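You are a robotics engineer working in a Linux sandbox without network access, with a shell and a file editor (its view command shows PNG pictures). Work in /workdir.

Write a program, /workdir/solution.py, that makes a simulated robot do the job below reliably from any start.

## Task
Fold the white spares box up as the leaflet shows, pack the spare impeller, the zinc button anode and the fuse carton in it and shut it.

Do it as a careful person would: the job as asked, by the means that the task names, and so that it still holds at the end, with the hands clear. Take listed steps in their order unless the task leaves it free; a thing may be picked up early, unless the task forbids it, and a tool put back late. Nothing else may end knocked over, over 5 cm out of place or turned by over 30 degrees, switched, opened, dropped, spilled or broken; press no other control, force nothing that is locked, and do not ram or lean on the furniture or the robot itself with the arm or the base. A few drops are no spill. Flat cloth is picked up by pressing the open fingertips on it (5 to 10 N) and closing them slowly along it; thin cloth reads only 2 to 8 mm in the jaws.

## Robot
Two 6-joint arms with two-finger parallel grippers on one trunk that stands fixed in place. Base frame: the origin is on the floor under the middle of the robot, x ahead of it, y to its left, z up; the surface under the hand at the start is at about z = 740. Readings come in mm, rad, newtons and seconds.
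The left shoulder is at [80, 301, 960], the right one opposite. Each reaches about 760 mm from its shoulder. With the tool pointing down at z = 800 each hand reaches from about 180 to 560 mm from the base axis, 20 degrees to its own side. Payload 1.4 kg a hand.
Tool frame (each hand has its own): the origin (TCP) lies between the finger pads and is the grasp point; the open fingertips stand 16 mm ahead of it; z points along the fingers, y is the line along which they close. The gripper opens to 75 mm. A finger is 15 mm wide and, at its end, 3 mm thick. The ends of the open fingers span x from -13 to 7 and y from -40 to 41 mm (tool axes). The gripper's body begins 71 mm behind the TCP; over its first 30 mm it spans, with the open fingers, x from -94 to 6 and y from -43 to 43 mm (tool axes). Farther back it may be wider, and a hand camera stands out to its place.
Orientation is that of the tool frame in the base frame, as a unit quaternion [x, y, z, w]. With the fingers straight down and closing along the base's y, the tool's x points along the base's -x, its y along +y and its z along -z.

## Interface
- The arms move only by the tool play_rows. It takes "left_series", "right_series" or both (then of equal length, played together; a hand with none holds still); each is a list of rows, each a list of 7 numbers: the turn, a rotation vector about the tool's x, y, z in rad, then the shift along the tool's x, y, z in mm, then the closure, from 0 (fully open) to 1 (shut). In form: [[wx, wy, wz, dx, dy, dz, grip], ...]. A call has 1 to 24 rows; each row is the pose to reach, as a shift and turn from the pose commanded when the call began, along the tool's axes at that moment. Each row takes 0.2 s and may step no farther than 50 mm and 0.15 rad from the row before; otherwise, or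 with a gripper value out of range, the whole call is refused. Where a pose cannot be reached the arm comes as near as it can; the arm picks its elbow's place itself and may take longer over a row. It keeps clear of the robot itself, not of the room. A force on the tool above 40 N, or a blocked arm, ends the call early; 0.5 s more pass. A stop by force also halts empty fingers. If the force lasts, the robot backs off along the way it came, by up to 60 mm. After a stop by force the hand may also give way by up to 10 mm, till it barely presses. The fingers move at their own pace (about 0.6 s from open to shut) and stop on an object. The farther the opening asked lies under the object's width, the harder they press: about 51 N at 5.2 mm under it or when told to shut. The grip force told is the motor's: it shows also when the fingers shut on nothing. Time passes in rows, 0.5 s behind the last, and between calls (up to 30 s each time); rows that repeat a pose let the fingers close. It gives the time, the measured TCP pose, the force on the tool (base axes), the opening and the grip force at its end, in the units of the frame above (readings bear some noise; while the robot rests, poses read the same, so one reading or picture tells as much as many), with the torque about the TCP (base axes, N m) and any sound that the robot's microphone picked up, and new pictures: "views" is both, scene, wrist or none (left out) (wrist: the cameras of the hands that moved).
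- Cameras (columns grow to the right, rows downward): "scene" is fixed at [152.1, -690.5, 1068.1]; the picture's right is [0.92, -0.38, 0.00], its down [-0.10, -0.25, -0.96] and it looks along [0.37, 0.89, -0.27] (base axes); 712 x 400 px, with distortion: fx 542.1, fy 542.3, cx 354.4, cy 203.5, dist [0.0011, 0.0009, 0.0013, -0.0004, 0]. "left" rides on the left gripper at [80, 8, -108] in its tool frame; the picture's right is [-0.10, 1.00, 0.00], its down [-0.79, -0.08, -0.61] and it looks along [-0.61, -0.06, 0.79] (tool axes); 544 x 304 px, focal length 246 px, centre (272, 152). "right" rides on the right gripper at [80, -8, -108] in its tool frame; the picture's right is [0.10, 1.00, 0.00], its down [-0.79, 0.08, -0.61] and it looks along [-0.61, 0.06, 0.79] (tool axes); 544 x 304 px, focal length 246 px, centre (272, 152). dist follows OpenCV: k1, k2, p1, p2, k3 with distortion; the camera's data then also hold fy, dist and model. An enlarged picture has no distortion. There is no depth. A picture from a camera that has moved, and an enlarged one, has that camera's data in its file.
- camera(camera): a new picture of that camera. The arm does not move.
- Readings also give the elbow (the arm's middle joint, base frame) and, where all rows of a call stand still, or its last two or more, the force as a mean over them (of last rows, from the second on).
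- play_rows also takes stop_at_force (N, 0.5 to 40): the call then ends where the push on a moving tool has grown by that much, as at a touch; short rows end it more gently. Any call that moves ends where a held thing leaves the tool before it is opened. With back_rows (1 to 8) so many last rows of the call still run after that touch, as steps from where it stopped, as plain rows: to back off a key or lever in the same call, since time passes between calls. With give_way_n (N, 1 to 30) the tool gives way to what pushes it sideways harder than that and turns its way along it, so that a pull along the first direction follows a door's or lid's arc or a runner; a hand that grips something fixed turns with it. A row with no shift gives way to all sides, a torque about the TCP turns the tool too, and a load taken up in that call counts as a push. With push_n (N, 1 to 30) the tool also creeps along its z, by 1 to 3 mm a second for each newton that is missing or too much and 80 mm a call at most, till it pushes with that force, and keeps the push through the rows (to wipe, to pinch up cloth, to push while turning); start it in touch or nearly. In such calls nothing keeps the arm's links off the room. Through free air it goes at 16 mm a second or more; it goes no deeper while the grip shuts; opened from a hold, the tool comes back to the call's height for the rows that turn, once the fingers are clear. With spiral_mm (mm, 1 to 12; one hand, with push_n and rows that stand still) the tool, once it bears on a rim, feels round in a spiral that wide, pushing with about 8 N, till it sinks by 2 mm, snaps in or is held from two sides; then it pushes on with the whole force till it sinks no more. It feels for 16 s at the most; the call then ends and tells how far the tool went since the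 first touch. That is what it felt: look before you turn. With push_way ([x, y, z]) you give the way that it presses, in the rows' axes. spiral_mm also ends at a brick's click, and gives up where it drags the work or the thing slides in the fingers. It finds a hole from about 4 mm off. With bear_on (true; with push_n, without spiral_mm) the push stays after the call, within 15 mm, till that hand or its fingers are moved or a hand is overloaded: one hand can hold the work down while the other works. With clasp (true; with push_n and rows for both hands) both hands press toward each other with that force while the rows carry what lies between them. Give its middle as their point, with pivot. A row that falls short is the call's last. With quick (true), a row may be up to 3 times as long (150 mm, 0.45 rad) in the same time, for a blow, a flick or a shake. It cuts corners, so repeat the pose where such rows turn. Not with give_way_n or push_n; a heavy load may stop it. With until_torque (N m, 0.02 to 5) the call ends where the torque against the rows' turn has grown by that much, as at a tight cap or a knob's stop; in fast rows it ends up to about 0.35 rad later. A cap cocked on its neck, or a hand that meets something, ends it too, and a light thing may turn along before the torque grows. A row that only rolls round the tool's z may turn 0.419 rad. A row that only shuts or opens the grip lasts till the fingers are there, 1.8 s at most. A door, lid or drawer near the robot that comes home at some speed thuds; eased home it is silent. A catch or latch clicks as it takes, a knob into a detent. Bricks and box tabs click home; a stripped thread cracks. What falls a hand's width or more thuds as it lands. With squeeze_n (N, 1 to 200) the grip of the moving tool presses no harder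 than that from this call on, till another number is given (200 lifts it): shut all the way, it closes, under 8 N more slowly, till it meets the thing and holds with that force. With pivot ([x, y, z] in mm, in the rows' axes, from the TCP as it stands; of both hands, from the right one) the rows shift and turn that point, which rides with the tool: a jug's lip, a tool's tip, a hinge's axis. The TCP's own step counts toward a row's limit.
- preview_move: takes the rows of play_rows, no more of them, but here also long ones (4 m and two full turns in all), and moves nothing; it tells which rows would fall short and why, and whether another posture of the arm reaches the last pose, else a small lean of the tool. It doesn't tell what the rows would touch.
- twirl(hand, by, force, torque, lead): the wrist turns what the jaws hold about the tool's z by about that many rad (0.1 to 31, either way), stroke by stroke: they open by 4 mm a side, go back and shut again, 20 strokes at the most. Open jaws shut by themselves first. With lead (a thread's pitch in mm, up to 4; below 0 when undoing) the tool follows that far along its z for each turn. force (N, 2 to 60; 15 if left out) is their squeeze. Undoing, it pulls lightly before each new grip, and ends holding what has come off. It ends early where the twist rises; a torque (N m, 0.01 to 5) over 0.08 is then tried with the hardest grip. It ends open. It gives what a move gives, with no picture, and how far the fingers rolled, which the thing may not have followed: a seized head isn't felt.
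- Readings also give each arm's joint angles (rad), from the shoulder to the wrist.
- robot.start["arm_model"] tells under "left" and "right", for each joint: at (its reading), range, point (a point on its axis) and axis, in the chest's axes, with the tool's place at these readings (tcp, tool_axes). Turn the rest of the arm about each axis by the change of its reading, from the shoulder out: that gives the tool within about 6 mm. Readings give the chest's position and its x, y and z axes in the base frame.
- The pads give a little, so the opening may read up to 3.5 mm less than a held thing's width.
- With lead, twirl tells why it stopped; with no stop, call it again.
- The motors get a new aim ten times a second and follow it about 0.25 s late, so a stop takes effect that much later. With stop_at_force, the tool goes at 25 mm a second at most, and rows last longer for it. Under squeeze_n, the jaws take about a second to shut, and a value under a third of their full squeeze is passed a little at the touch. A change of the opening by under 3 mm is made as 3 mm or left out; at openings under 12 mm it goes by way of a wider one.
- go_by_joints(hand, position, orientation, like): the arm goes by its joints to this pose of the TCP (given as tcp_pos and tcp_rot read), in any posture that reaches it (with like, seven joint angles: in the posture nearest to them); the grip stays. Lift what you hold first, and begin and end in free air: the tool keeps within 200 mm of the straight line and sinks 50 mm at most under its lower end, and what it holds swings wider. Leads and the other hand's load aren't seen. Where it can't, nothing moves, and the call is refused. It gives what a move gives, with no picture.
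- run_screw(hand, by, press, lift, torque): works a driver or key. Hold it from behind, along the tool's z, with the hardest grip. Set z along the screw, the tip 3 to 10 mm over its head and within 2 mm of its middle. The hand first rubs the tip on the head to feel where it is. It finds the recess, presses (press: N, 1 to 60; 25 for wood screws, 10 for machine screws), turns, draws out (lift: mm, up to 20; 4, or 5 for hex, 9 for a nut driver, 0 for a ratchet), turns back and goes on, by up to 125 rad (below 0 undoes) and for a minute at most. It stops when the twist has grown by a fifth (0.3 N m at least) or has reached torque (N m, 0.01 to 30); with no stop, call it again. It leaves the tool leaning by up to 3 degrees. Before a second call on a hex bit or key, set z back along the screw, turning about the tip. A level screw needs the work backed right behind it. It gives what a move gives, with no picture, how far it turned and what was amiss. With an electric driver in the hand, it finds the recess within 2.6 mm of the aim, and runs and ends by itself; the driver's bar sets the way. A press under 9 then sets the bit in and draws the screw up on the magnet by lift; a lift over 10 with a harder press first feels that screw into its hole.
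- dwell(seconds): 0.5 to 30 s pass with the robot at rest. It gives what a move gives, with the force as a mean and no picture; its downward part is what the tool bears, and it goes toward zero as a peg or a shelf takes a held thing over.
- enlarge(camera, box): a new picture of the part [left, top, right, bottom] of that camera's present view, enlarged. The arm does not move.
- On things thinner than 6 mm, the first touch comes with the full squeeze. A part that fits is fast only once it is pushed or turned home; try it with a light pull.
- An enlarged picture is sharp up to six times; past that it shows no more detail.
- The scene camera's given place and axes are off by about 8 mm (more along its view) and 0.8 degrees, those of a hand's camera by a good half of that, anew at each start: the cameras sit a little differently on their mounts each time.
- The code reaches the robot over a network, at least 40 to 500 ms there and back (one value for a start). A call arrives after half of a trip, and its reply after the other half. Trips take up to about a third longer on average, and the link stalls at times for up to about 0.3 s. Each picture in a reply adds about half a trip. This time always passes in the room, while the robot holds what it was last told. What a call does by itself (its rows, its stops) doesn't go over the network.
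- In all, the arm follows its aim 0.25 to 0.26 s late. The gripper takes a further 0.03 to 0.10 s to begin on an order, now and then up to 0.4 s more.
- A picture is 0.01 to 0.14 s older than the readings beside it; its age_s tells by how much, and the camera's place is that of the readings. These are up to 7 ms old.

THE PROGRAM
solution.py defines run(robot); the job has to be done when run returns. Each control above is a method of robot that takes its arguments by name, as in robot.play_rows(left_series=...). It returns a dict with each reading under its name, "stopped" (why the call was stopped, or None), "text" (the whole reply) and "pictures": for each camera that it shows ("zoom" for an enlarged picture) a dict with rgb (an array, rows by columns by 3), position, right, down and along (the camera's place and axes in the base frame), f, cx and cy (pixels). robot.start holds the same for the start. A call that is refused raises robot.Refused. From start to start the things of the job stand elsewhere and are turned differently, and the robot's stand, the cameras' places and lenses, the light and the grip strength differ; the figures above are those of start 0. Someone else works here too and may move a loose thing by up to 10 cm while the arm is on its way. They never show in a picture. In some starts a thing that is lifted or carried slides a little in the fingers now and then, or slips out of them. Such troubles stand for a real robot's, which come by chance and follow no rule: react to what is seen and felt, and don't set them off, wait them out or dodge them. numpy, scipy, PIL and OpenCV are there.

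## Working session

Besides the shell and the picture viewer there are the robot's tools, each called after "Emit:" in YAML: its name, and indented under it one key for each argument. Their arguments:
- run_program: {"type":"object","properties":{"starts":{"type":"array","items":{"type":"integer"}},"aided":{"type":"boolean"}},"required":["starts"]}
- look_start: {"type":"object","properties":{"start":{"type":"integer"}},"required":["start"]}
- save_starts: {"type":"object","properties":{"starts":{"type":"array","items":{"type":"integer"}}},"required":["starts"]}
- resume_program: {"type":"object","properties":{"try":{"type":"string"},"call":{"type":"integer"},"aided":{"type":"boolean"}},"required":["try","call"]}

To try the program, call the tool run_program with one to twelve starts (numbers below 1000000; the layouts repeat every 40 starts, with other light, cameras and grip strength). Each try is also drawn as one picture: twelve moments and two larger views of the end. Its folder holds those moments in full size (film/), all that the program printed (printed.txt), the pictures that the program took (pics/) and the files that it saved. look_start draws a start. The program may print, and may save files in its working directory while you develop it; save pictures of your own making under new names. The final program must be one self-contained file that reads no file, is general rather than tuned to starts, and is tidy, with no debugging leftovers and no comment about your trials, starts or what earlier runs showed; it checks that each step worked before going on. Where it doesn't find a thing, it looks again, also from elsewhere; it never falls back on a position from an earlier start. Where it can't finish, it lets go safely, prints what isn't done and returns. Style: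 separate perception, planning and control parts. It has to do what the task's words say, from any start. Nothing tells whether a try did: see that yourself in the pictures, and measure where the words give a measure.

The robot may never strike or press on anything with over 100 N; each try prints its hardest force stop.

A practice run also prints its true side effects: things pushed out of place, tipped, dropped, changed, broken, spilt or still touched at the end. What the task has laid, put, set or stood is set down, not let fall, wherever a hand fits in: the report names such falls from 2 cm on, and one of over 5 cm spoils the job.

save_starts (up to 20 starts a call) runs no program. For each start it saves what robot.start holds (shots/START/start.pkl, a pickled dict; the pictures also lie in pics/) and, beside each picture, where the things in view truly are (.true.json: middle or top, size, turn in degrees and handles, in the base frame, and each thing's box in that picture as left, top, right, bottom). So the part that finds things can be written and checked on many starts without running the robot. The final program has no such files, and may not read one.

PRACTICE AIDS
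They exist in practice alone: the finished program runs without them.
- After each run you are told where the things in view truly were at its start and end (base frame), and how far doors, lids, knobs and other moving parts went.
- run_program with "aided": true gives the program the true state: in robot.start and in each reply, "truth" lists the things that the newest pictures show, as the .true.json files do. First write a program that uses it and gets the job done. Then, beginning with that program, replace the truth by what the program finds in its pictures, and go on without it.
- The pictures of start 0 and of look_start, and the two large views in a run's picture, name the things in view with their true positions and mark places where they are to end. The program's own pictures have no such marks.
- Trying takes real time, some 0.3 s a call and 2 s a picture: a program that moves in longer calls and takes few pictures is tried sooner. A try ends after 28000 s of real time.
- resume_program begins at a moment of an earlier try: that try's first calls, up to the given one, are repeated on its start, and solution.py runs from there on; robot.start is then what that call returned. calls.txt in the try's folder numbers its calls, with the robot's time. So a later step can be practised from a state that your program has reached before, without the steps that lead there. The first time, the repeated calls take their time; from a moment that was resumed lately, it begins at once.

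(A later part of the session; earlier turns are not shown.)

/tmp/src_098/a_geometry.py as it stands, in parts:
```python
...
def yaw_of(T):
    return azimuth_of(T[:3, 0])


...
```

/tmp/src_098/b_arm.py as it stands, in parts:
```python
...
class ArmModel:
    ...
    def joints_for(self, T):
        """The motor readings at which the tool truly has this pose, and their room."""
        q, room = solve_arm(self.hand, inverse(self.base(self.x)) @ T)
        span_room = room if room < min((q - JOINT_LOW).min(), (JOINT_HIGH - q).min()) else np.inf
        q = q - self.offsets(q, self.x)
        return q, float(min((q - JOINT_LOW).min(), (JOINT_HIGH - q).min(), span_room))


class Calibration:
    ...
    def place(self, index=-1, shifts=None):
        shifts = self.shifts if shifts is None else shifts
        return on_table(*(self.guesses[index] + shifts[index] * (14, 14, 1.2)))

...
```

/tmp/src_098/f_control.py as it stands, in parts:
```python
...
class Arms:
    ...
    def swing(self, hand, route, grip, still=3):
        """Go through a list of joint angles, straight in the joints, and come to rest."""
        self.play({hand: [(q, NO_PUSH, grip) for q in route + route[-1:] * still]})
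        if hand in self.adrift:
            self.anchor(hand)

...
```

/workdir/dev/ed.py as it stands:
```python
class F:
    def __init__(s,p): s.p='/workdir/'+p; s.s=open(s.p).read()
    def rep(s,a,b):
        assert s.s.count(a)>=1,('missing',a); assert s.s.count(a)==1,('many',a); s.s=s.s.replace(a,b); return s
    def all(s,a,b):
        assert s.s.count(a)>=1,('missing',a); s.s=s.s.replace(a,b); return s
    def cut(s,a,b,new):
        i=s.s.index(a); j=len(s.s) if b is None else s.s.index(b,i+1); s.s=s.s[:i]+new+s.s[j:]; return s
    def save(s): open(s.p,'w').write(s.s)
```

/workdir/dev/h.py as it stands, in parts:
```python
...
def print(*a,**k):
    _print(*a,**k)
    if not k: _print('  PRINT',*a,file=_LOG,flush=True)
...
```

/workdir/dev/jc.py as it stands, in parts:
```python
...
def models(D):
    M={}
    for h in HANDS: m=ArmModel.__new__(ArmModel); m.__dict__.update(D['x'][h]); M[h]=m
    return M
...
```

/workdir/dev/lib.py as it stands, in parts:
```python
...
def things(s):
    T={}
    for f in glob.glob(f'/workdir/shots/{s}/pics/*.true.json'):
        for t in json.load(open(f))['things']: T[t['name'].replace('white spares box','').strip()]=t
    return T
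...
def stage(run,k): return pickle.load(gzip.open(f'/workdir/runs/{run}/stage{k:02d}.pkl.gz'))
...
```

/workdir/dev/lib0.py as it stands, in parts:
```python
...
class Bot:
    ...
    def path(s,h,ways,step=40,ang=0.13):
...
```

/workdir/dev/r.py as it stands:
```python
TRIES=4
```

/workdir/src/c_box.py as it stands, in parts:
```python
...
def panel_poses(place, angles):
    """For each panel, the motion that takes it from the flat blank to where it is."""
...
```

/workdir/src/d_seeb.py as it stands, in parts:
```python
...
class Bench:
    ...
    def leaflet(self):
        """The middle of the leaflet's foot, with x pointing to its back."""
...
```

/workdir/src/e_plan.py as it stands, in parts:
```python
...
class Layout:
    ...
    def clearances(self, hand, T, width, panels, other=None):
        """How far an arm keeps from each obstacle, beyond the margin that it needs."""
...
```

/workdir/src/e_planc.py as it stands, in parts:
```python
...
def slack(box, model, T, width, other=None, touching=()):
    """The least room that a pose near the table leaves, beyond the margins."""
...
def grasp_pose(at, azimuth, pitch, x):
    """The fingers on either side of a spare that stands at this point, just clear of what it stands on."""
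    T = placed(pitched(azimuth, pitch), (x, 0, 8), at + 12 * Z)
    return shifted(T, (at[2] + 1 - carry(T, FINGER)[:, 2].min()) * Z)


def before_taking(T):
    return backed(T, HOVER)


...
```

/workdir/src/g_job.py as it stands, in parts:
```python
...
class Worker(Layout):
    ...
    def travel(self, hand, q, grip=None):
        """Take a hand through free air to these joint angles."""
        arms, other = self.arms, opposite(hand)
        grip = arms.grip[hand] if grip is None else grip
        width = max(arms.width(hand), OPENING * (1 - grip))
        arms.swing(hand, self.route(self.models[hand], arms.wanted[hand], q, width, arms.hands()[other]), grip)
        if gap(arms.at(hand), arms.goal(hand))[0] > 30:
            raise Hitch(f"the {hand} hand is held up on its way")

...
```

Emit:
resume_program:
  try: "100_start338"
  call: 398
  aided: true

```text
start 338: the program ran to its end; ended at 1248 s after 4 calls; force stops 1, the hardest at 40 N; side effects: spares box front is still touched; spares box inner is still touched; picture: runs/101_start338/film.png
truly, at the start (base frame, mm): white spares box middle [362.0, 74.0, 741.0], turned -154.0 degrees; spare impeller middle [548.0, 431.0, 751.0], turned 5.0 degrees; white spares box inside top [363.0, 72.0, 743.0], turned -154.0 degrees; zinc button anode middle [349.0, 401.0, 750.0], turned -58.0 degrees; fuse carton middle [312.0, -291.0, 750.0], turned 34.0 degrees; white spares box right side middle [251.0, 21.0, 741.0], turned to 0.0 degrees (shut 90.0, open 0.0); white spares box right back ear middle [296.0, -72.0, 741.0], turned to 0.0 degrees (shut 90.0, open 0.0); white spares box inner wall middle [292.0, 220.0, 741.0], turned to -0.0 degrees (shut 90.0, open 0.0);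 white spares box wall top middle [305.0, 194.0, 741.0], turned to -0.0 degrees (shut 90.0, open 0.0); white spares box front wall middle [318.0, 167.0, 741.0], turned to -0.0 degrees (shut 90.0, open 0.0); white spares box back wall middle [407.0, -19.0, 741.0], turned to -0.0 degrees (shut 90.0, open 0.0); white spares box right front ear middle [207.0, 113.0, 741.0], turned to -0.0 degrees (shut 90.0, open 0.0); white spares box left front ear middle [429.0, 219.0, 741.0], turned to -0.0 degrees (shut 90.0, open 0.0); white spares box right lid wing middle [349.0, -159.0, 741.0], turned to 0.0 degrees (shut 90.0, open 0.0); white spares box lid middle [449.0, -108.0, 741.0], turned to 0.0 degrees (shut 90.0, open 0.0); white spares box left side middle [474.0, 127.0, 741.0], turned to 0.0 degrees (shut 90.0, open 0.0)
truly, at the end (base frame, mm): white spares box middle [467.0, 144.0, 741.0], turned -172.0 degrees; spare impeller middle [548.0, 431.0, 751.0], turned 5.0 degrees; white spares box inside top [467.0, 143.0, 743.0], turned -172.0 degrees; zinc button anode middle [349.0, 401.0, 750.0], turned -58.0 degrees; fuse carton middle [318.0, -474.0, 750.0], turned -37.0 degrees; white spares box inner wall middle [457.0, 214.0, 768.0], turned to 90.9 degrees (shut 90.0, open 0.0); white spares box front wall middle [456.0, 220.0, 768.0], turned to 90.0 degrees (shut 90.0, open 0.0); white spares box wall top middle [457.0, 217.0, 795.0], turned to 89.6 degrees (shut 90.0, open 0.0); white spares box left front ear middle [523.0, 227.0, 768.0], turned to 89.6 degrees (shut 90.0, open 0.0); white spares box lid middle [493.0, -37.0, 806.0], turned to 1.2 degrees (shut 90.0, open 0.0); white spares box right side middle [371.0, 130.0, 768.0], turned to 89.2 degrees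 (shut 90.0, open 0.0); white spares box left side middle [563.0, 158.0, 768.0], turned to 89.2 degrees (shut 90.0, open 0.0); white spares box left lid wing middle [584.0, -16.0, 825.0], turned to 89.2 degrees (shut 90.0, open 0.0); white spares box lid flap middle [501.0, -92.0, 864.0], turned to 72.6 degrees (shut 90.0, open 0.0); white spares box back wall middle [481.0, 46.0, 755.0], turned to 30.3 degrees (shut 90.0, open 0.0); white spares box right lid wing middle [401.0, -43.0, 825.0], turned to 89.6 degrees (shut 90.0, open 0.0)
truly, parts that move: white spares box right side turns from 90 (shut) to 0 (open) degrees: 0 at the start, 0 to 145.7 on the way, 89.2 at the end; white spares box right back ear turns from 90 (shut) to 0 (open) degrees: 0 at the start, -26.5 to 146.9 on the way, 87.5 at the end; white spares box inner wall turns from 90 (shut) to 0 (open) degrees: -0 at the start, -0.1 to 109.2 on the way, 90.9 at the end; white spares box wall top turns from 90 (shut) to 0 (open) degrees: -0 at the start, -0 to 98.3 on the way, 89.6 at the end; white spares box front wall turns from 90 (shut) to 0 (open) degrees: -0 at the start, -0.1 to 90.5 on the way, 90 at the end; white spares box back wall turns from 90 (shut) to 0 (open) degrees: -0 at the start, -1.1 to 40.5 on the way, 30.3 at the end; white spares box right front ear turns from 90 (shut) to 0 (open) degrees: -0 at the start, -27.4 to 145.7 on the way, 89.6 at the end; white spares box left front ear turns from 90 (shut) to 0 (open) degrees: -0 at the start, -28.3 to 145.4 on the way, 89.6 at the end
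right_joint angles [0.668, 1.086, 0.0, 0.468, 1.283, 1.276, -1.365]
left_joint angles [0.187, 0.822, 0.0, 1.492, 0.794, 1.587, 0.346]
right_wrist_force [-6.4, -3.6, -4.4]
right_moment [0.45, -0.63, -0.03]
left_wrist_force [0.6, -0.1, 6.0]
left_moment [-0.03, -0.04, 0.0]
right_tcp_pos [497.1, 54.4, 910.0]
left_tcp_pos [451.8, 213.3, 776.5]
[0.668, 1.086, 0.0, 0.457, 1.281, 1.276, -1.365] [-5.0, -3.3, -4.0]
```

View /workdir/runs/101_start338/peek.png

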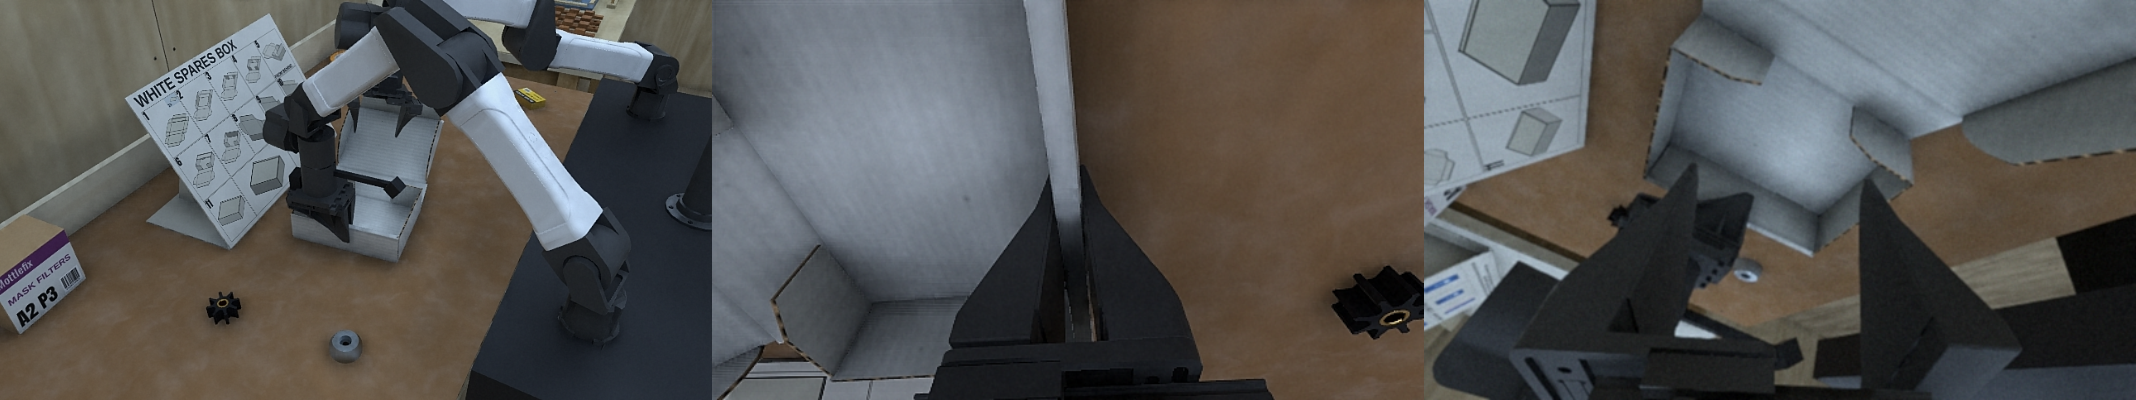

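```bash
cd /workdir && cat > /tmp/t6.py <<'EOF'
import sys; sys.path.insert(0,'dev')
from ed import F
F('src/g_job.py').rep('''        width = max(arms.width(hand), OPENING * (1 - grip))
''','''        if arms.width(hand) > OPENING * (1 - grip) + 30:  # the jaws may be slower than the arm, and must not arrive open
            arms.swing(hand, [arms.wanted[hand]], grip, 7)
        width = max(arms.width(hand), OPENING * (1 - grip))
''').save()
EOF
python3 /tmp/t6.py; ./b.sh dev/h.py dev/r.py; cat > /tmp/s11.py <<'EOF'
import sys; sys.path.insert(0,'/workdir/dev')
from lib import *
for k in (0,1,17):
    j,c,t=stage('100_start354',k); place=j.spares.pop('carton'); print('stage',k,'box',j.place[:2,3],yaw_of(j.place),'leaflet',j.leaflet[:2,3],yaw_of(j.leaflet),'carton',place[:2,3],yaw_of(place))
    panels={n:(P,0.0) for n,P in panel_poses(j.place,j.angles).items() if n!='floor'}; R=[]
    for hand in HANDS:
      for pitch in (0,10,20,30,41,50,-12,-20):
        for az in [yaw_of(place)+f+a for f in (0,180) for a in (0,12,-12,24,-24)]:
            T=grasp_pose(place[:3,3],az,pitch,AIMED); s=min(slack(j,j.models[hand],A,OPENING,touching=['floor']) for A in (T,before_taking(T)))
            cl=[j.clearances(hand,A,OPENING,panels) for A in (T,before_taking(T))]
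            R.append((s,hand,pitch,round(az),round(np.degrees(min(j.models[hand].joints_for(A)[1] for A in (T,before_taking(T)))),1),sorted([(round(min(c[n] for c in cl)),n) for n in cl[0] if n!='table'])[:2]))
    for r in sorted(R,key=lambda r:-r[0])[:4]: print('  ',round(r[0],1),*r[1:])
print({n:(s.place[:2,3],round(yaw_of(s.place)),round(s.score)) for n,s in j.sites.items()})
print([(k,x['centre'],x.get('yaw')) for k,x in things(34).items() if 'leaflet' in k or 'carton' in k])
EOF
python3 /tmp/s11.py
```

```text
stage 0 box [483.67 104.1 ] 157.34974772608456 leaflet [750. -25.] 22.0 carton [ 602. -127.] 13.499999999999998
   33.4 right 30 170 17.7 [(25, 'back ear-'), (44, 'side-')]
   29.5 right 30 182 21.9 [(22, 'back ear-'), (41, 'wing-')]
   27.1 right 30 194 23.8 [(19, 'back ear-'), (34, 'wing-')]
   26.9 right 41 182 46.1 [(19, 'lid'), (20, 'back ear-')]
stage 1 box [398.39  17.7 ] 174.1480244783678 leaflet [750. -25.] 22.0 carton [ 602. -127.] 13.499999999999998
   53.6 right 30 170 18.3 [(46, 'back'), (46, 'lid')]
   47.3 right 30 182 22.5 [(39, 'side-'), (41, 'back ear-')]
   40.4 right 30 194 24.4 [(32, 'side-'), (34, 'back ear-')]
   34.9 right 30 206 24.0 [(27, 'side-'), (28, 'back ear-')]
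stage 17 box [401.26 100.92] -173.10992686932744 leaflet [750. -25.] 22.0 carton [ 602. -127.] 13.499999999999998
   -1.7 right 30 218 21.3 [(-10, 'flap'), (-9, 'lid')]
   -2.8 right 30 206 24.0 [(-11, 'wing-'), (-7, 'flap')]
   -2.8 right 50 194 63.9 [(-11, 'flap'), (-11, 'lid')]
   -2.9 right 30 170 18.3 [(-11, 'lid'), (-10, 'flap')]
{'tray': (array([400.,  20.]), 174, 24), 'lid': (array([386., -90.]), 172, 20), 'wing+': (array([456., 160.]), 180, 24), 'wing-': (array([442., 160.]), 168, 24), 'flap': (array([442., 120.]), -174, 24), 'shut': (array([400., 100.]), -174, 24)}
[('fuse carton', [597.0, -127.0, 750.0], 11.0)]
```

```bash
cd /workdir && wc -l src/*.py && cat src/g_job.py
```

```text
   137 src/a_geometry.py
   174 src/b_arm.py
   165 src/c_box.py
   215 src/d_see.py
   175 src/d_seeb.py
   186 src/d_seec.py
   276 src/e_plan.py
   399 src/e_planb.py
   264 src/e_planc.py
   207 src/f_control.py
   633 src/g_job.py
  2831 total


Hold = collections.namedtuple("Hold", "holder hand place")


class Worker(Layout):
    """Moves the hands among the things, and keeps its idea of them up to date."""

    def __init__(self, arms):
        super().__init__(on_table(400, 0, 0))
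        self.arms, self.models = arms, arms.model
        self.palettes, self.leads, self.glimpses = {}, {name: [] for name in SPARES}, {}
        self.held, self.busy, self.seen = None, set(), False

    # ----- Moving

    def travel(self, hand, q, grip=None):
        """Take a hand through free air to these joint angles."""
        arms, other = self.arms, opposite(hand)
        grip = arms.grip[hand] if grip is None else grip
        if arms.width(hand) > OPENING * (1 - grip) + 30:  # the jaws may be slower than the arm, and must not arrive open
            arms.swing(hand, [arms.wanted[hand]], grip, 7)
        width = max(arms.width(hand), OPENING * (1 - grip))
        arms.swing(hand, self.route(self.models[hand], arms.wanted[hand], q, width, arms.hands()[other]), grip)
        if gap(arms.at(hand), arms.goal(hand))[0] > 30:
            raise Hitch(f"the {hand} hand is held up on its way")

    def go_to(self, hand, T, grip=None):
        self.travel(hand, self.models[hand].joints_for(T)[0], grip)
        self.arms.settle(hand)

    def park(self, hand):
        if np.abs(self.arms.wanted[hand] - PARK[hand]).max() > 0.01:
            self.travel(hand, PARK[hand])

    def make_way(self, hand, poses):
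        """Park the other hand if it is idle and near any of these poses."""
        other = opposite(hand)
        at, width = self.arms.hands()[other]
        if other not in self.busy and any(hands_apart({hand: T, other: at}, {hand: OPENING, other: width}) < 90 for T in poses):
            self.park(other)

    def perform(self, script):
        arms, hand = self.arms, script.hand
        if all(h == hand for h, _, _ in script.poses()):
            self.make_way(hand, [T for _, T, _ in script.poses()][::3])
        before = {**{name: self.angles[name] for name in script.result}, **script.mishap, **self.otherwise}
        self.seen, self.otherwise = False, {**script.result, **script.mishap, **self.otherwise}
        extra = dict.fromkeys(HANDS, NO_PUSH)
        for stroke in script.strokes:
            if stroke.free:
                self.go_to(hand, stroke.ways[hand][0].T, stroke.ways[hand][0].grip)
            elif stroke.ways:
                ways = {h: [Aim(aim.T, aim.push + extra[h], aim.grip) for aim in way] for h, way in stroke.ways.items()}
                arms.move(ways, stroke.step, **({"squeeze_n": stroke.squeeze} if stroke.squeeze else {}))
            if stroke.insist:
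                arms.catch_up(stroke.ways, stroke.insist)
                extra = {h: arms.push[h] - way[-1].push for h, way in stroke.ways.items()}
            if stroke.reads and not stroke.reads[0] <= arms.width(hand) <= stroke.reads[1]:
                raise Hitch(f"the {hand} jaws read {arms.width(hand):.1f} mm where they should hold card")
            if stroke.hold:
                arms.wait(stroke.hold)
        self.angles.update(script.result)
        self.otherwise = before

    def back_off(self, hand):
        """Let go of whatever the hand has and draw it back."""
        arms = self.arms
        T = arms.at(hand)
        grip = closure(arms.width(hand) + 22) if 0.3 < arms.width(hand) < 60 else arms.grip[hand]
        away = [backed(T, 45), shifted(T, 45 * Z)]
        away = max(away, key=lambda A: min(0, self.models[hand].joints_for(A)[1], self.clearances(hand, A, OPENING, {})["beam"]))
        try:
            arms.move({hand: [T, Aim(T, grip=grip), T, T, away]}, 10)
        except Hitch as hitch:
            print("While drawing back:", hitch)
        self.busy.discard(hand)
        if self.held and self.held.hand == hand:
            self.held = None

    def hold(self, holder):
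        script = holding(self, holder)
        self.held = Hold(holder, script.hand, self.place)
        self.perform(script)
        self.busy.add(script.hand)
        self.arms.ease(script.hand)

    def let_go(self):
        if self.held:
            holder, hand, _ = self.held
            T = self.arms.goal(hand)
            way = [T, shifted(T, 10 * Z)] if holder else [T, Aim(T, grip=closure(26)), T, T, shifted(T, 50 * Z)]
            self.arms.move({hand: way}, 10)
            self.busy.discard(hand)
            self.held = None

    # ----- Looking

    def photograph(self, camera):
        picture = self.arms.picture(camera)
        picture.classes = self.palettes[camera].classes(picture)
        for hand in HANDS:
            if len(self.load[hand]):
                picture.hidden = picture.hidden | picture.covered([carry(self.arms.at(hand), self.load[hand])], 4)
        picture.blind = self.blind(picture)
        return picture

    def box_picture(self, hand):
        picture = self.photograph(hand)
        picture.hidden = picture.hidden | self.behind_spares(picture)
        picture.blind = picture.blind | picture.hidden
        return picture

    def look(self, hands, subject=(), doubt=1.0):
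        """Bring the box's place and creases up to date, with an eye to the subject's creases."""
        arms, pictures, fit = self.arms, [], None
        expected, otherwise = dict(self.angles), {**self.angles, **self.otherwise}
        for hand in (list(hands) * 4)[:4]:
            if opposite(hand) not in self.busy:
                self.park(opposite(hand))
            q = self.box_view(self.models[hand], arms.hands(), subject, pictures)
            if q is None:
                continue
            self.travel(hand, q, OPEN)
            pictures.insert(0, self.box_picture(hand))
            fit = locate_box(pictures, self.place, expected, otherwise, self.loose())
            if fit.misfit() < 2 * GOOD_FIT:
                self.set_place(fit.shape.place)
                self.angles = dict(fit.shape.angles)
            if fit.misfit() < GOOD_FIT and Doubt(fit.shape, subject, self.loose(), pictures).left().max() < doubt:
                break
        if fit is None or fit.misfit() > 2 * GOOD_FIT:
            self.angles = expected
            raise Hitch("the box is not to be made out")
        self.seen, self.otherwise = True, {}

    def see_spares(self, picture, expected=None):
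        """Take in the spares that a picture shows well, and return their names; one just seen need not show its colour."""
        masked, found = picture.blind | picture.covered(box_hulls(self.place, self.angles), 3), []
        for name in ("carton", "impeller", "anode"):
            spot = None if name in self.packed else spot_spares(picture, masked).get(name)
            self.glimpses[name] = [spot[1][:3, 3]] if spot else []
            guesses = [(spot[1], 0.55)] if spot and spot[0] > 0.6 and gap(spot[1], picture.pose)[0] < 450 else []
            for guess, enough in guesses + ([(self.spares[name], 0.7)] if name == expected else []):
                filled, place = fit_spare(picture, masked, name, guess)
                if filled > enough and picture.share_shown(carry(place, 1.15 * SPARES[name].hull)) > 0.72:
                    self.spares[name] = place
                    found.append(name)
                    break
            if name in self.spares:
                masked = masked | picture.covered([carry(self.spares[name], SPARES[name].hull)], 2)
        return found

    def view(self, target, distance):
        """Point the camera of a free hand at the target; returns that hand, or None."""
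        for hand in sorted(set(HANDS) - self.busy, key=lambda h: np.linalg.norm(target - arm_base(h))):
            other = opposite(hand)
            beside_it = self.arms.hands()[other] if other in self.busy else (forward(other, PARK[other]), OPENING)
            q = self.plain_view(self.models[hand], target, distance, beside_it)
            if q is not None:
                self.make_way(hand, [self.models[hand].tool(q)])
                self.travel(hand, q, OPEN)
                return hand
        return None

    def find_spare(self, name):
        """Look at a spare from close by: where it was last seen, where it seemed to be, then wherever the table has shown least."""
        likely = [self.spares[name][:3, 3]] if name in self.spares else self.leads[name][:3]
        points, followed_up = self.open_table(), list(likely)
        away, looks = np.linalg.norm(points - (likely + [self.place[:3, 3]])[0], axis=1), np.zeros(len(points))
        while likely or looks.min() < 2:
            k = np.argmin(away + 300 * looks + 1e4 * (looks >= 2))
            target, distance = (likely.pop(0), 280) if likely else (points[k], 350 - 80 * looks[k])
            shown = np.linalg.norm(points - target, axis=1) < 60
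            if hand := self.view(target, distance):
                picture = self.photograph(hand)
                shown |= picture.shows_table(points)
                if name in self.see_spares(picture):
                    at = self.spares[name][:3, 3]
                    if np.linalg.norm(at - target) < 60 or not (hand := self.view(at, 280)) or name in self.see_spares(self.photograph(hand)):
                        return self.spares[name]
                fresh = [at for at in self.glimpses[name] if all(np.linalg.norm(at - old) > 25 for old in followed_up)]
                likely, followed_up = likely + fresh, followed_up + fresh
            looks += shown
        raise Trouble(f"the {name} is not to be found")


# =============================================================================
# The job
# =============================================================================

class Job(Worker):
    def __init__(self, arms):
        super().__init__(arms)
        self.calibration, self.bench, self.sites, self.site = None, None, {}, None

    # ----- Getting to know the place

    def first_sight(self, again):
        """Find the flat blank, and return the scene camera's picture."""
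        arms, self.calibration = self.arms, Calibration(self.models)
        self.leaflet = on_table(520, 0, 0)
        for hand in HANDS:
            self.park(hand)
        scene = arms.picture("scene")
        found = None if again % 2 else find_blank(scene, Picture(arms.robot.start["pictures"]["scene"], "scene"))
        for y in (150, -150, 0, 300, -300):
            if not found and (hand := self.view(np.array([400.0, y, TABLE]), 380)):
                found = find_blank(arms.picture(hand))
        if not found:
            raise Hitch("the flat box is not to be found")
        self.set_place(found[0])
        self.leaflet = on_table(max(480, carry(self.place, BLANK_RIM[0])[:, 0].max() - 30), self.place[1, 3], 0)
        self.calibration.new_place(self.place)
        return scene

    def calibrate(self, hand, count):
        """Fit the arm's model to views of the flat blank, and return the pictures."""
        calibration, pictures, sighted = self.calibration, [], 0
        self.park(opposite(hand))
        for q in itertools.islice(self.blank_views(self.models[hand], len(calibration.guesses)), 2 * count + 4):
            self.travel(hand, q, OPEN)
            picture, known = self.arms.picture(hand), len(calibration.sightings[hand]) > 2
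            sighting = (known and sight_blank(picture, self.place, 14)) or sight_blank(picture, self.place, 40)
            if not sighting:
                continue
            seen_at = picture.pose @ inverse(sighting[0])
            if known and np.linalg.norm((seen_at - self.place)[:2, 3]) > 15:
                calibration.new_place(seen_at)
                pictures = []
            calibration.add(hand, picture.joints, *sighting)
            pictures, sighted = pictures + [picture], sighted + 1
            if sighted == count:
                calibration.fingertips[hand] = find_fingertips(pictures, self.models[hand].mount) or calibration.fingertips.get(hand)
            calibration.solve(2)
            self.set_place(calibration.place())
            if sighted == count:
                return pictures
        raise Hitch(f"the {hand} camera cannot make out the flat box")

    def survey(self, again):
        """Calibrate the arms, and find the table, the leaflet and the spares."""
        arms, pictures = self.arms, {"scene": [self.first_sight(again)]}
        for hand in HANDS:
            pictures[hand] = self.calibrate(hand, 6)
            for picture in pictures[hand]:
                arms.situate(picture)
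            self.palettes[hand] = Palette(pictures[hand], self.place)
            for x, y in ((150, 580), (350, 450), (580, 380), (560, 60), (300, 120)):
                q = self.plain_view(self.models[hand], np.array([x, y * SIDE[hand], TABLE]), 340, arms.hands()[opposite(hand)])
                if q is not None:
                    self.travel(hand, q)
                    pictures[hand].append(arms.picture(hand))
        fit = locate_camera(pictures["scene"][0], self.place, 14)
        if fit and pictures["scene"][0].clear(carry(self.place, BLANK_RIM[0])).mean() > 0.3:
            arms.scene_pose = pictures["scene"][0].pose = fit[0]
            self.palettes["scene"] = Palette(pictures["scene"], self.place)
        pictures = [picture for camera in self.palettes for picture in pictures[camera]]
        self.bench = Bench(self.place)
        for picture in pictures:
            arms.situate(picture)
            picture.classes = self.palettes[picture.camera].classes(picture)
            self.bench.add(picture)
        self.table, leaflet = self.bench.outline(), self.bench.leaflet()
        self.leaflet = self.leaflet if leaflet is None else leaflet
        spots = [spot_spares(p, self.blind(p) | p.covered(box_hulls(self.place, self.angles), 3)) for p in pictures]
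        for name in SPARES:
            for _, place in sorted((spot[name] for spot in spots if name in spot), key=lambda spot: -spot[0]):
                if all(np.linalg.norm(place[:3, 3] - lead) > 60 for lead in self.leads[name]):
                    self.leads[name].append(place[:3, 3])
        for name in ("carton", "impeller", "anode"):
            self.find_spare(name)
        self.sites = plan_sites(self, self.models)

    def clear_the_way(self):
        """Set aside the spares that lie where the card will slide or the hands will work."""
        path = [carry(blend(self.place, self.sites["tray"].place, s), BLANK_RIM[0][::2]) for s in np.linspace(0, 1.05, 12)]
        taken = np.vstack(path + [site.footprint() for site in self.sites.values()])
        for _ in range(8):
            blocking = [name for name, at in self.spares.items()
                        if spare_distance(name, at, taken * (1, 1, 0) + TABLE * Z).min() < min(22, spare_distance(name, at, path[0]).min() - 3)]
< truncated lines 295-317 >
...      return
            if name == "tray":
                self.let_go()
                scripts, reached = drag(self, self.models, site.place)
                if not scripts:
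                    continue
                for script in scripts:
                    self.perform(script)
                self.set_place(reached)
            else:
                if not self.held or self.held.holder:
                    self.let_go()
                    self.hold(None)
                self.park(self.lid_hand)
                T = site.place @ inverse(self.place) @ arms.goal(hand)
                arms.move({hand: [arms.goal(hand), T, T, Aim(T, -8 * Z)]}, 10)
                self.set_place(site.place)
                self.held = Hold(None, hand, self.place)
            self.look([self.lid_hand if self.held else hand])
        raise Trouble("the box cannot be brought within reach")

    def recover(self):
        """Get both hands empty and off the box after a hitch, and see how it is now."""
        slipped = self.put_back()
        for hand in sorted(HANDS, key=lambda h: bool(self.held) and h == self.held.hand):
            if self.arms.at(hand)[2, 3] < TABLE + 220:
                self.back_off(hand)
        self.held, self.busy, self.seen = None, set(), False
        if self.table:
            self.look(HANDS, list(self.otherwise))
        if slipped:
            self.find_spare(slipped)

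    def persist(self, action, tries=6):
        """Do action(earlier tries) until it goes without a hitch."""
        for again in range(tries):
            try:
                if again:
                    self.recover()
                return action(again)
            except Hitch as hitch:
                print("A try failed, as", hitch)
        raise Trouble("all tries have failed")

    def get_ready(self, step, subject):
        """Have the box in its place for a step, held, and seen as it is now."""
        worker = opposite(holding(self, step.holder).hand)
        if self.site != step.site:
            self.bring(step.site)
        for _ in range(4):
            if not self.held or self.held.holder != step.holder:
                self.let_go()
                self.hold(step.holder)
            if not self.seen:
                self.look([worker], subject)
            if gap(self.place, self.held.place)[0] < 12:
                return
            self.let_go()
        raise Hitch("the box does not stay where it is held")

    def prepare(self, step, again, subject):
        """Get ready for a step and return its script; a box that has strayed out of easy reach is brought back first."""
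        if not self.sites[step.site].allows(holding(self, step.holder)):
            self.site = None
        self.get_ready(step, subject)
        if not self.sites[step.site].allows(step.plan(self, again)):
            self.site = None
            self.get_ready(step, subject)
        return step.plan(self, again)

    def fold(self, step, again):
        def folded():
            return all(low <= self.angles[name] <= high for name, (low, high) in step.ranges.items())

        if again and folded():
            return
        script = self.prepare(step, again, step.ranges)
        self.perform(script)
        self.look([script.hand], step.ranges)
        if not folded():
            self.otherwise = {**script.result, **script.mishap}
            raise Hitch("the card does not stay folded")

    def close_wall(self):
        """Squeeze the double wall shut right down to its foot, and return how far off the hand that leaves."""
        arms, hand = self.arms, self.front_hand
        for _ in range(5):
            self.perform(squeeze_wall(self))
            lag = (arms.at(hand) - arms.goal(hand))[:3, 3]
            if lag[2] < 3 and arms.width(hand) < DOUBLE_WALL[1]:
                break
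        if not DOUBLE_WALL[0] < arms.width(hand) < DOUBLE_WALL[1] + 4:
            raise Hitch("the inner wall does not fold down")
        return lag

    def lock_wall(self, step, again):
        """Roll the inner wall into the box and work at it until both of its tabs have clicked home."""
        arms, script = self.arms, self.prepare(step, again, ["front"])
        if arms.clicks < 2:
            self.perform(script)
            lag = self.close_wall()
            for force in (20, 22, 25, 27, 27):
                if arms.clicks < 2:
                    self.perform(rub_wall_down(self, force))
                if arms.clicks < 2 and arms.width(script.hand) > DOUBLE_WALL[1]:
                    lag = self.close_wall()
            self.perform(leave_wall(self))
            self.set_place(shifted(self.place, (lag @ self.v) * self.v))
            self.otherwise = {}
        self.perform(press_wall_top(self))
        if arms.clicks < 2:
            self.otherwise = {"front": 50.0, "top": 45.0, "inner": 30.0}
            raise Hitch("the inner wall's tabs do not click home")
        self.locked = [name for name in CREASES if name.startswith(("front", "top", "inner", "side"))]
        self.angles.update(dict.fromkeys(self.locked, 90.0))
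        self.otherwise = {}

    # ----- Packing

    def grasp(self, name, plan):
        """Pick a spare up as planned by plan(place); returns the transfer, or None if there is no way."""
        arms, spare = self.arms, SPARES[name]
        self.find_spare(name)
        for _ in range(5):
            place = self.spares.pop(name)
            transfer, self.spares[name] = plan(place), place
            if transfer is None:
                return None
            hand = transfer.hand
            self.make_way(hand, [transfer.take, transfer.put, shifted(transfer.put, 150 * Z)])
            self.go_to(hand, before_taking(transfer.take), OPEN)
            picture = self.photograph(hand)
            transfer = name in self.see_spares(picture, name) and followed(transfer, self.spares[name], picture.pose)
            if not transfer:
                self.find_spare(name)
            elif self.models[hand].joints_for(transfer.take)[1] > 0.005:
                break
            else:
                self.spares[name] = transfer.origin
        else:
            raise Hitch(f"the {name} does not show clearly")
        T, place = transfer.take, transfer.origin
        arms.move({hand: [before_taking(T), backed(T, 28)]}, 15)
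        shift = along_sight(picture.pose, place[:3, 3] + 10 * Z, self.feel_table(hand, T))
        T, place = shifted(T, shift), shifted(place, shift)
        if np.linalg.norm(shift[:2]) > 3:
            arms.move({hand: [shifted(T, 4 * Z - shift * SIDEWAYS)]}, 8)
            self.feel_table(hand, T)
        low = (T, -2 * Z) if name == "anode" else (shifted(T, 2 * Z), NO_PUSH)  # the anode is a dome with a low rim
        arms.move({hand: [Aim(*low)] + [Aim(*low, SHUT)] * 6}, squeeze_n=spare.squeeze)
        transfer = transfer._replace(take=T, origin=place)
        del self.spares[name]
        arms.carried, self.load[hand] = transfer, carry(inverse(T) @ place, box_surface(spare.hull.min(0), spare.hull.max(0), 20))
        if not self.holds_spare():
            arms.move({hand: [shifted(T, 5 * Z)] * 6})
        self.check_grip()
        arms.move({hand: [shifted(T, LIFT * Z)]}, 10)
        self.check_grip()
        return transfer

    def feel_table(self, hand, T):
        """Set the fingertips down in this pose, and return how much higher than that they come to rest."""
        self.arms.move({hand: [shifted(T, 5 * Z)] * 2 + [Aim(T, -3 * Z)] * 3}, 8)
        rise = self.arms.at(hand)[2, 3] - T[2, 3]
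        if rise > 13:
            raise Hitch("the fingers do not get down to the table")
        return max(rise, -5.0)

    def holds_spare(self):
        return abs(self.arms.width(self.arms.carried.hand) - SPARES[self.arms.carried.name].width) < 7

    def check_grip(self):
        if not self.holds_spare():
            raise Hitch(f"the {self.arms.carried.name} is not in the jaws")

    def leave_spare(self, place):
        carried, self.arms.carried = self.arms.carried, None
        self.spares[carried.name], self.load[carried.hand] = place, np.zeros((0, 3))

    def carry_to(self, T):
        """Take the carried spare to this pose, keeping it low over the table for as long as there is room."""
        arms, hand = self.arms, self.arms.carried.hand
        way = self.level_way(self.models[hand], arms.goal(hand), T, arms.width(hand), arms.hands()[opposite(hand)])
        if way:
            arms.move({hand: way})
        self.go_to(hand, T)

    def set_down(self, T, place):
        """Lower the carried spare till it stands, and let go."""
        arms, hand = self.arms, self.arms.carried.hand
        arms.move({hand: [shifted(T, 15 * Z), shifted(T, 3 * Z), Aim(T, -2 * Z), Aim(T, -2 * Z)]}, 10)
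        self.check_grip()
        self.leave_spare(place)
        T = shifted(T, 2 * Z)
        arms.move({hand: [Aim(T, grip=closure(arms.width(hand) + 10)), T, T, shifted(T, (HOVER + 10) * Z)]}, 12)

    def put_back(self):
        """Return a carried spare to where it was taken; if it has slipped out, take it to be below the hand and return its name."""
        carried = self.arms.carried
        if carried and self.holds_spare():
            self.carry_to(shifted(carried.take, LIFT * Z))
            self.set_down(carried.take, carried.origin)
        elif carried:
            self.leave_spare(on_table(*self.arms.at(carried.hand)[:2, 3], 0))
            return carried.name
        return None

    def set_aside(self, name, taken):
        """Carry a spare to a free spot of the table that is easy to reach."""
        def plan(place):
            spots = free_spots(self, self.bench, name, place, taken)
            ways = (plan_transfer(self, self.models, name, place, spot) for spot in [*spots[:4], *spots[4::1 + len(spots) // 12]])
            return next(filter(None, ways), None)

        transfer = self.grasp(name, plan)
        if transfer is None:
            raise Trouble(f"the {name} is out of reach")
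        self.carry_to(shifted(transfer.put, LIFT * Z))
        self.set_down(transfer.put, transfer.place)

    def pack(self, name):
        (u, v), along = SPARES[name].slot, self.u if name == "carton" else self.v
        self.bring("shut")
        self.let_go()
        for _ in range(3):
            transfer = self.grasp(name, lambda place: plan_transfer(self, self.models, name, place, self.spot(u, v, CARD), along))
            if transfer:
                break
            self.set_aside(name, self.sites["shut"].footprint())
        else:
            raise Hitch(f"no hand can take the {name} into the box")
        hand = transfer.hand
        self.carry_to(before_putting(transfer.put))
        fit = locate_box([self.box_picture(hand)], self.place, self.angles, self.angles, self.loose())
        if fit.misfit() < 2 * GOOD_FIT and gap(fit.shape.place, self.place)[0] > 15:
            self.set_place(fit.shape.place)
            raise Hitch("the box has been moved")
        self.set_down(transfer.put, transfer.place)
        self.packed.add(name)
        self.look([hand])

    # ----- Shutting

    def shut(self):
        arms, sprung = self.arms, {"back": 50.0, "lid": 45.0, "flap": 72.0}
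        self.bring("shut")
        self.let_go()
        self.look([self.lid_hand], ("back", "lid", "flap"), 0.85)
        if self.angles["back"] + self.angles["lid"] < 168:
            self.perform(stop_in_front(self))
            self.busy.add(self.front_hand)
            try:
                if self.angles["back"] + self.angles["lid"] < 80:
                    self.perform(crease_lid(self))
                self.perform(straddle_lid(self))
                self.busy.add(self.lid_hand)
                self.perform(leave_stop(self))
                self.tuck()
            except Hitch:
                self.angles.update(sprung)
                raise
        else:
            self.go_to(self.front_hand, shifted(press_lid(self, 0).T, 40 * Z), SHUT)
        self.press_lid_home()
        arms.wait(HOLD_TIME)
        self.otherwise = sprung
        self.look(HANDS, ["lid"])
        if self.angles["back"] + self.angles["lid"] < 175 or self.angles["back"] < 80:
            raise Hitch("the lid does not stay shut")

    def tuck(self):
        """Get the flap behind the inner wall; if it lands on the wall instead, the lid keeps its hand from coming down."""
        arms, hand = self.arms, self.lid_hand
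        for more in (0, 1.5, 3):
            self.perform(tuck_flap(self, more))
            if arms.at(hand)[2, 3] < arms.goal(hand)[2, 3] + 3.5:
                return self.perform(onto_lid(self))
        raise Hitch("the flap does not go into the box")

    def press_lid_home(self):
        """Press the lid down gently until it is level, and lift the hands off it."""
        arms, hand, T = self.arms, self.front_hand, press_lid(self, 0).T
        arms.move({hand: [shifted(T, 8 * Z), press_lid(self, 1.5), press_lid(self, 1.5)]}, 3)
        for force in np.arange(2, 12, 0.7):
            if arms.at(hand)[2, 3] < T[2, 3] + 0.5:
                break
            arms.move({hand: [press_lid(self, force)] * 3})
        if self.lid_hand in self.busy:
            A = arms.goal(self.lid_hand)
            arms.move({self.lid_hand: [shifted(A, 3 * (Z - self.v)), shifted(A, 60 * Z - 10 * self.v)]}, 6)
        arms.wait(HOLD_TIME)
        arms.move({hand: [T, shifted(T, 20 * Z), shifted(T, 60 * Z)]}, 6)
        self.busy.clear()
        self.angles.update(back=88.0, lid=92.0, flap=88.0)

    def stages(self):
        """What there is to do, in order: (description, action that is told the number of earlier tries)."""
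        yield "look over the table", self.survey
        yield "lay the flat box within reach", lambda again: self.lay_out()
        for step in procedure(self):
            yield step.what, functools.partial(self.lock_wall if "inner" in step.ranges else self.fold, step)
        for name in SPARES:
            yield f"pack the {name}", lambda again, name=name: name in self.packed or self.pack(name)
        yield "shut the box", lambda again: self.shut()

    def withdraw(self):
        """Leave the hands empty and clear of everything."""
        for _ in range(3):
            try:
                self.put_back()
                for hand in HANDS:
                    if self.arms.at(hand)[2, 3] < TABLE + 120:
                        self.back_off(hand)
                for hand in HANDS:
                    self.park(hand)
                return
            except (Hitch, self.arms.robot.Refused) as hitch:
                print("While withdrawing:", hitch)


def run(robot):
    job = Job(Arms(robot))
    stages = job.stages()
    for what, action in stages:
        try:
            job.persist(action)
        except (Trouble, robot.Refused) as trouble:
            print(f"Stopped, as {trouble}. Not done:", "; ".join(dict.fromkeys([what] + [later for later, _ in stages])))
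            break
    job.withdraw()
```

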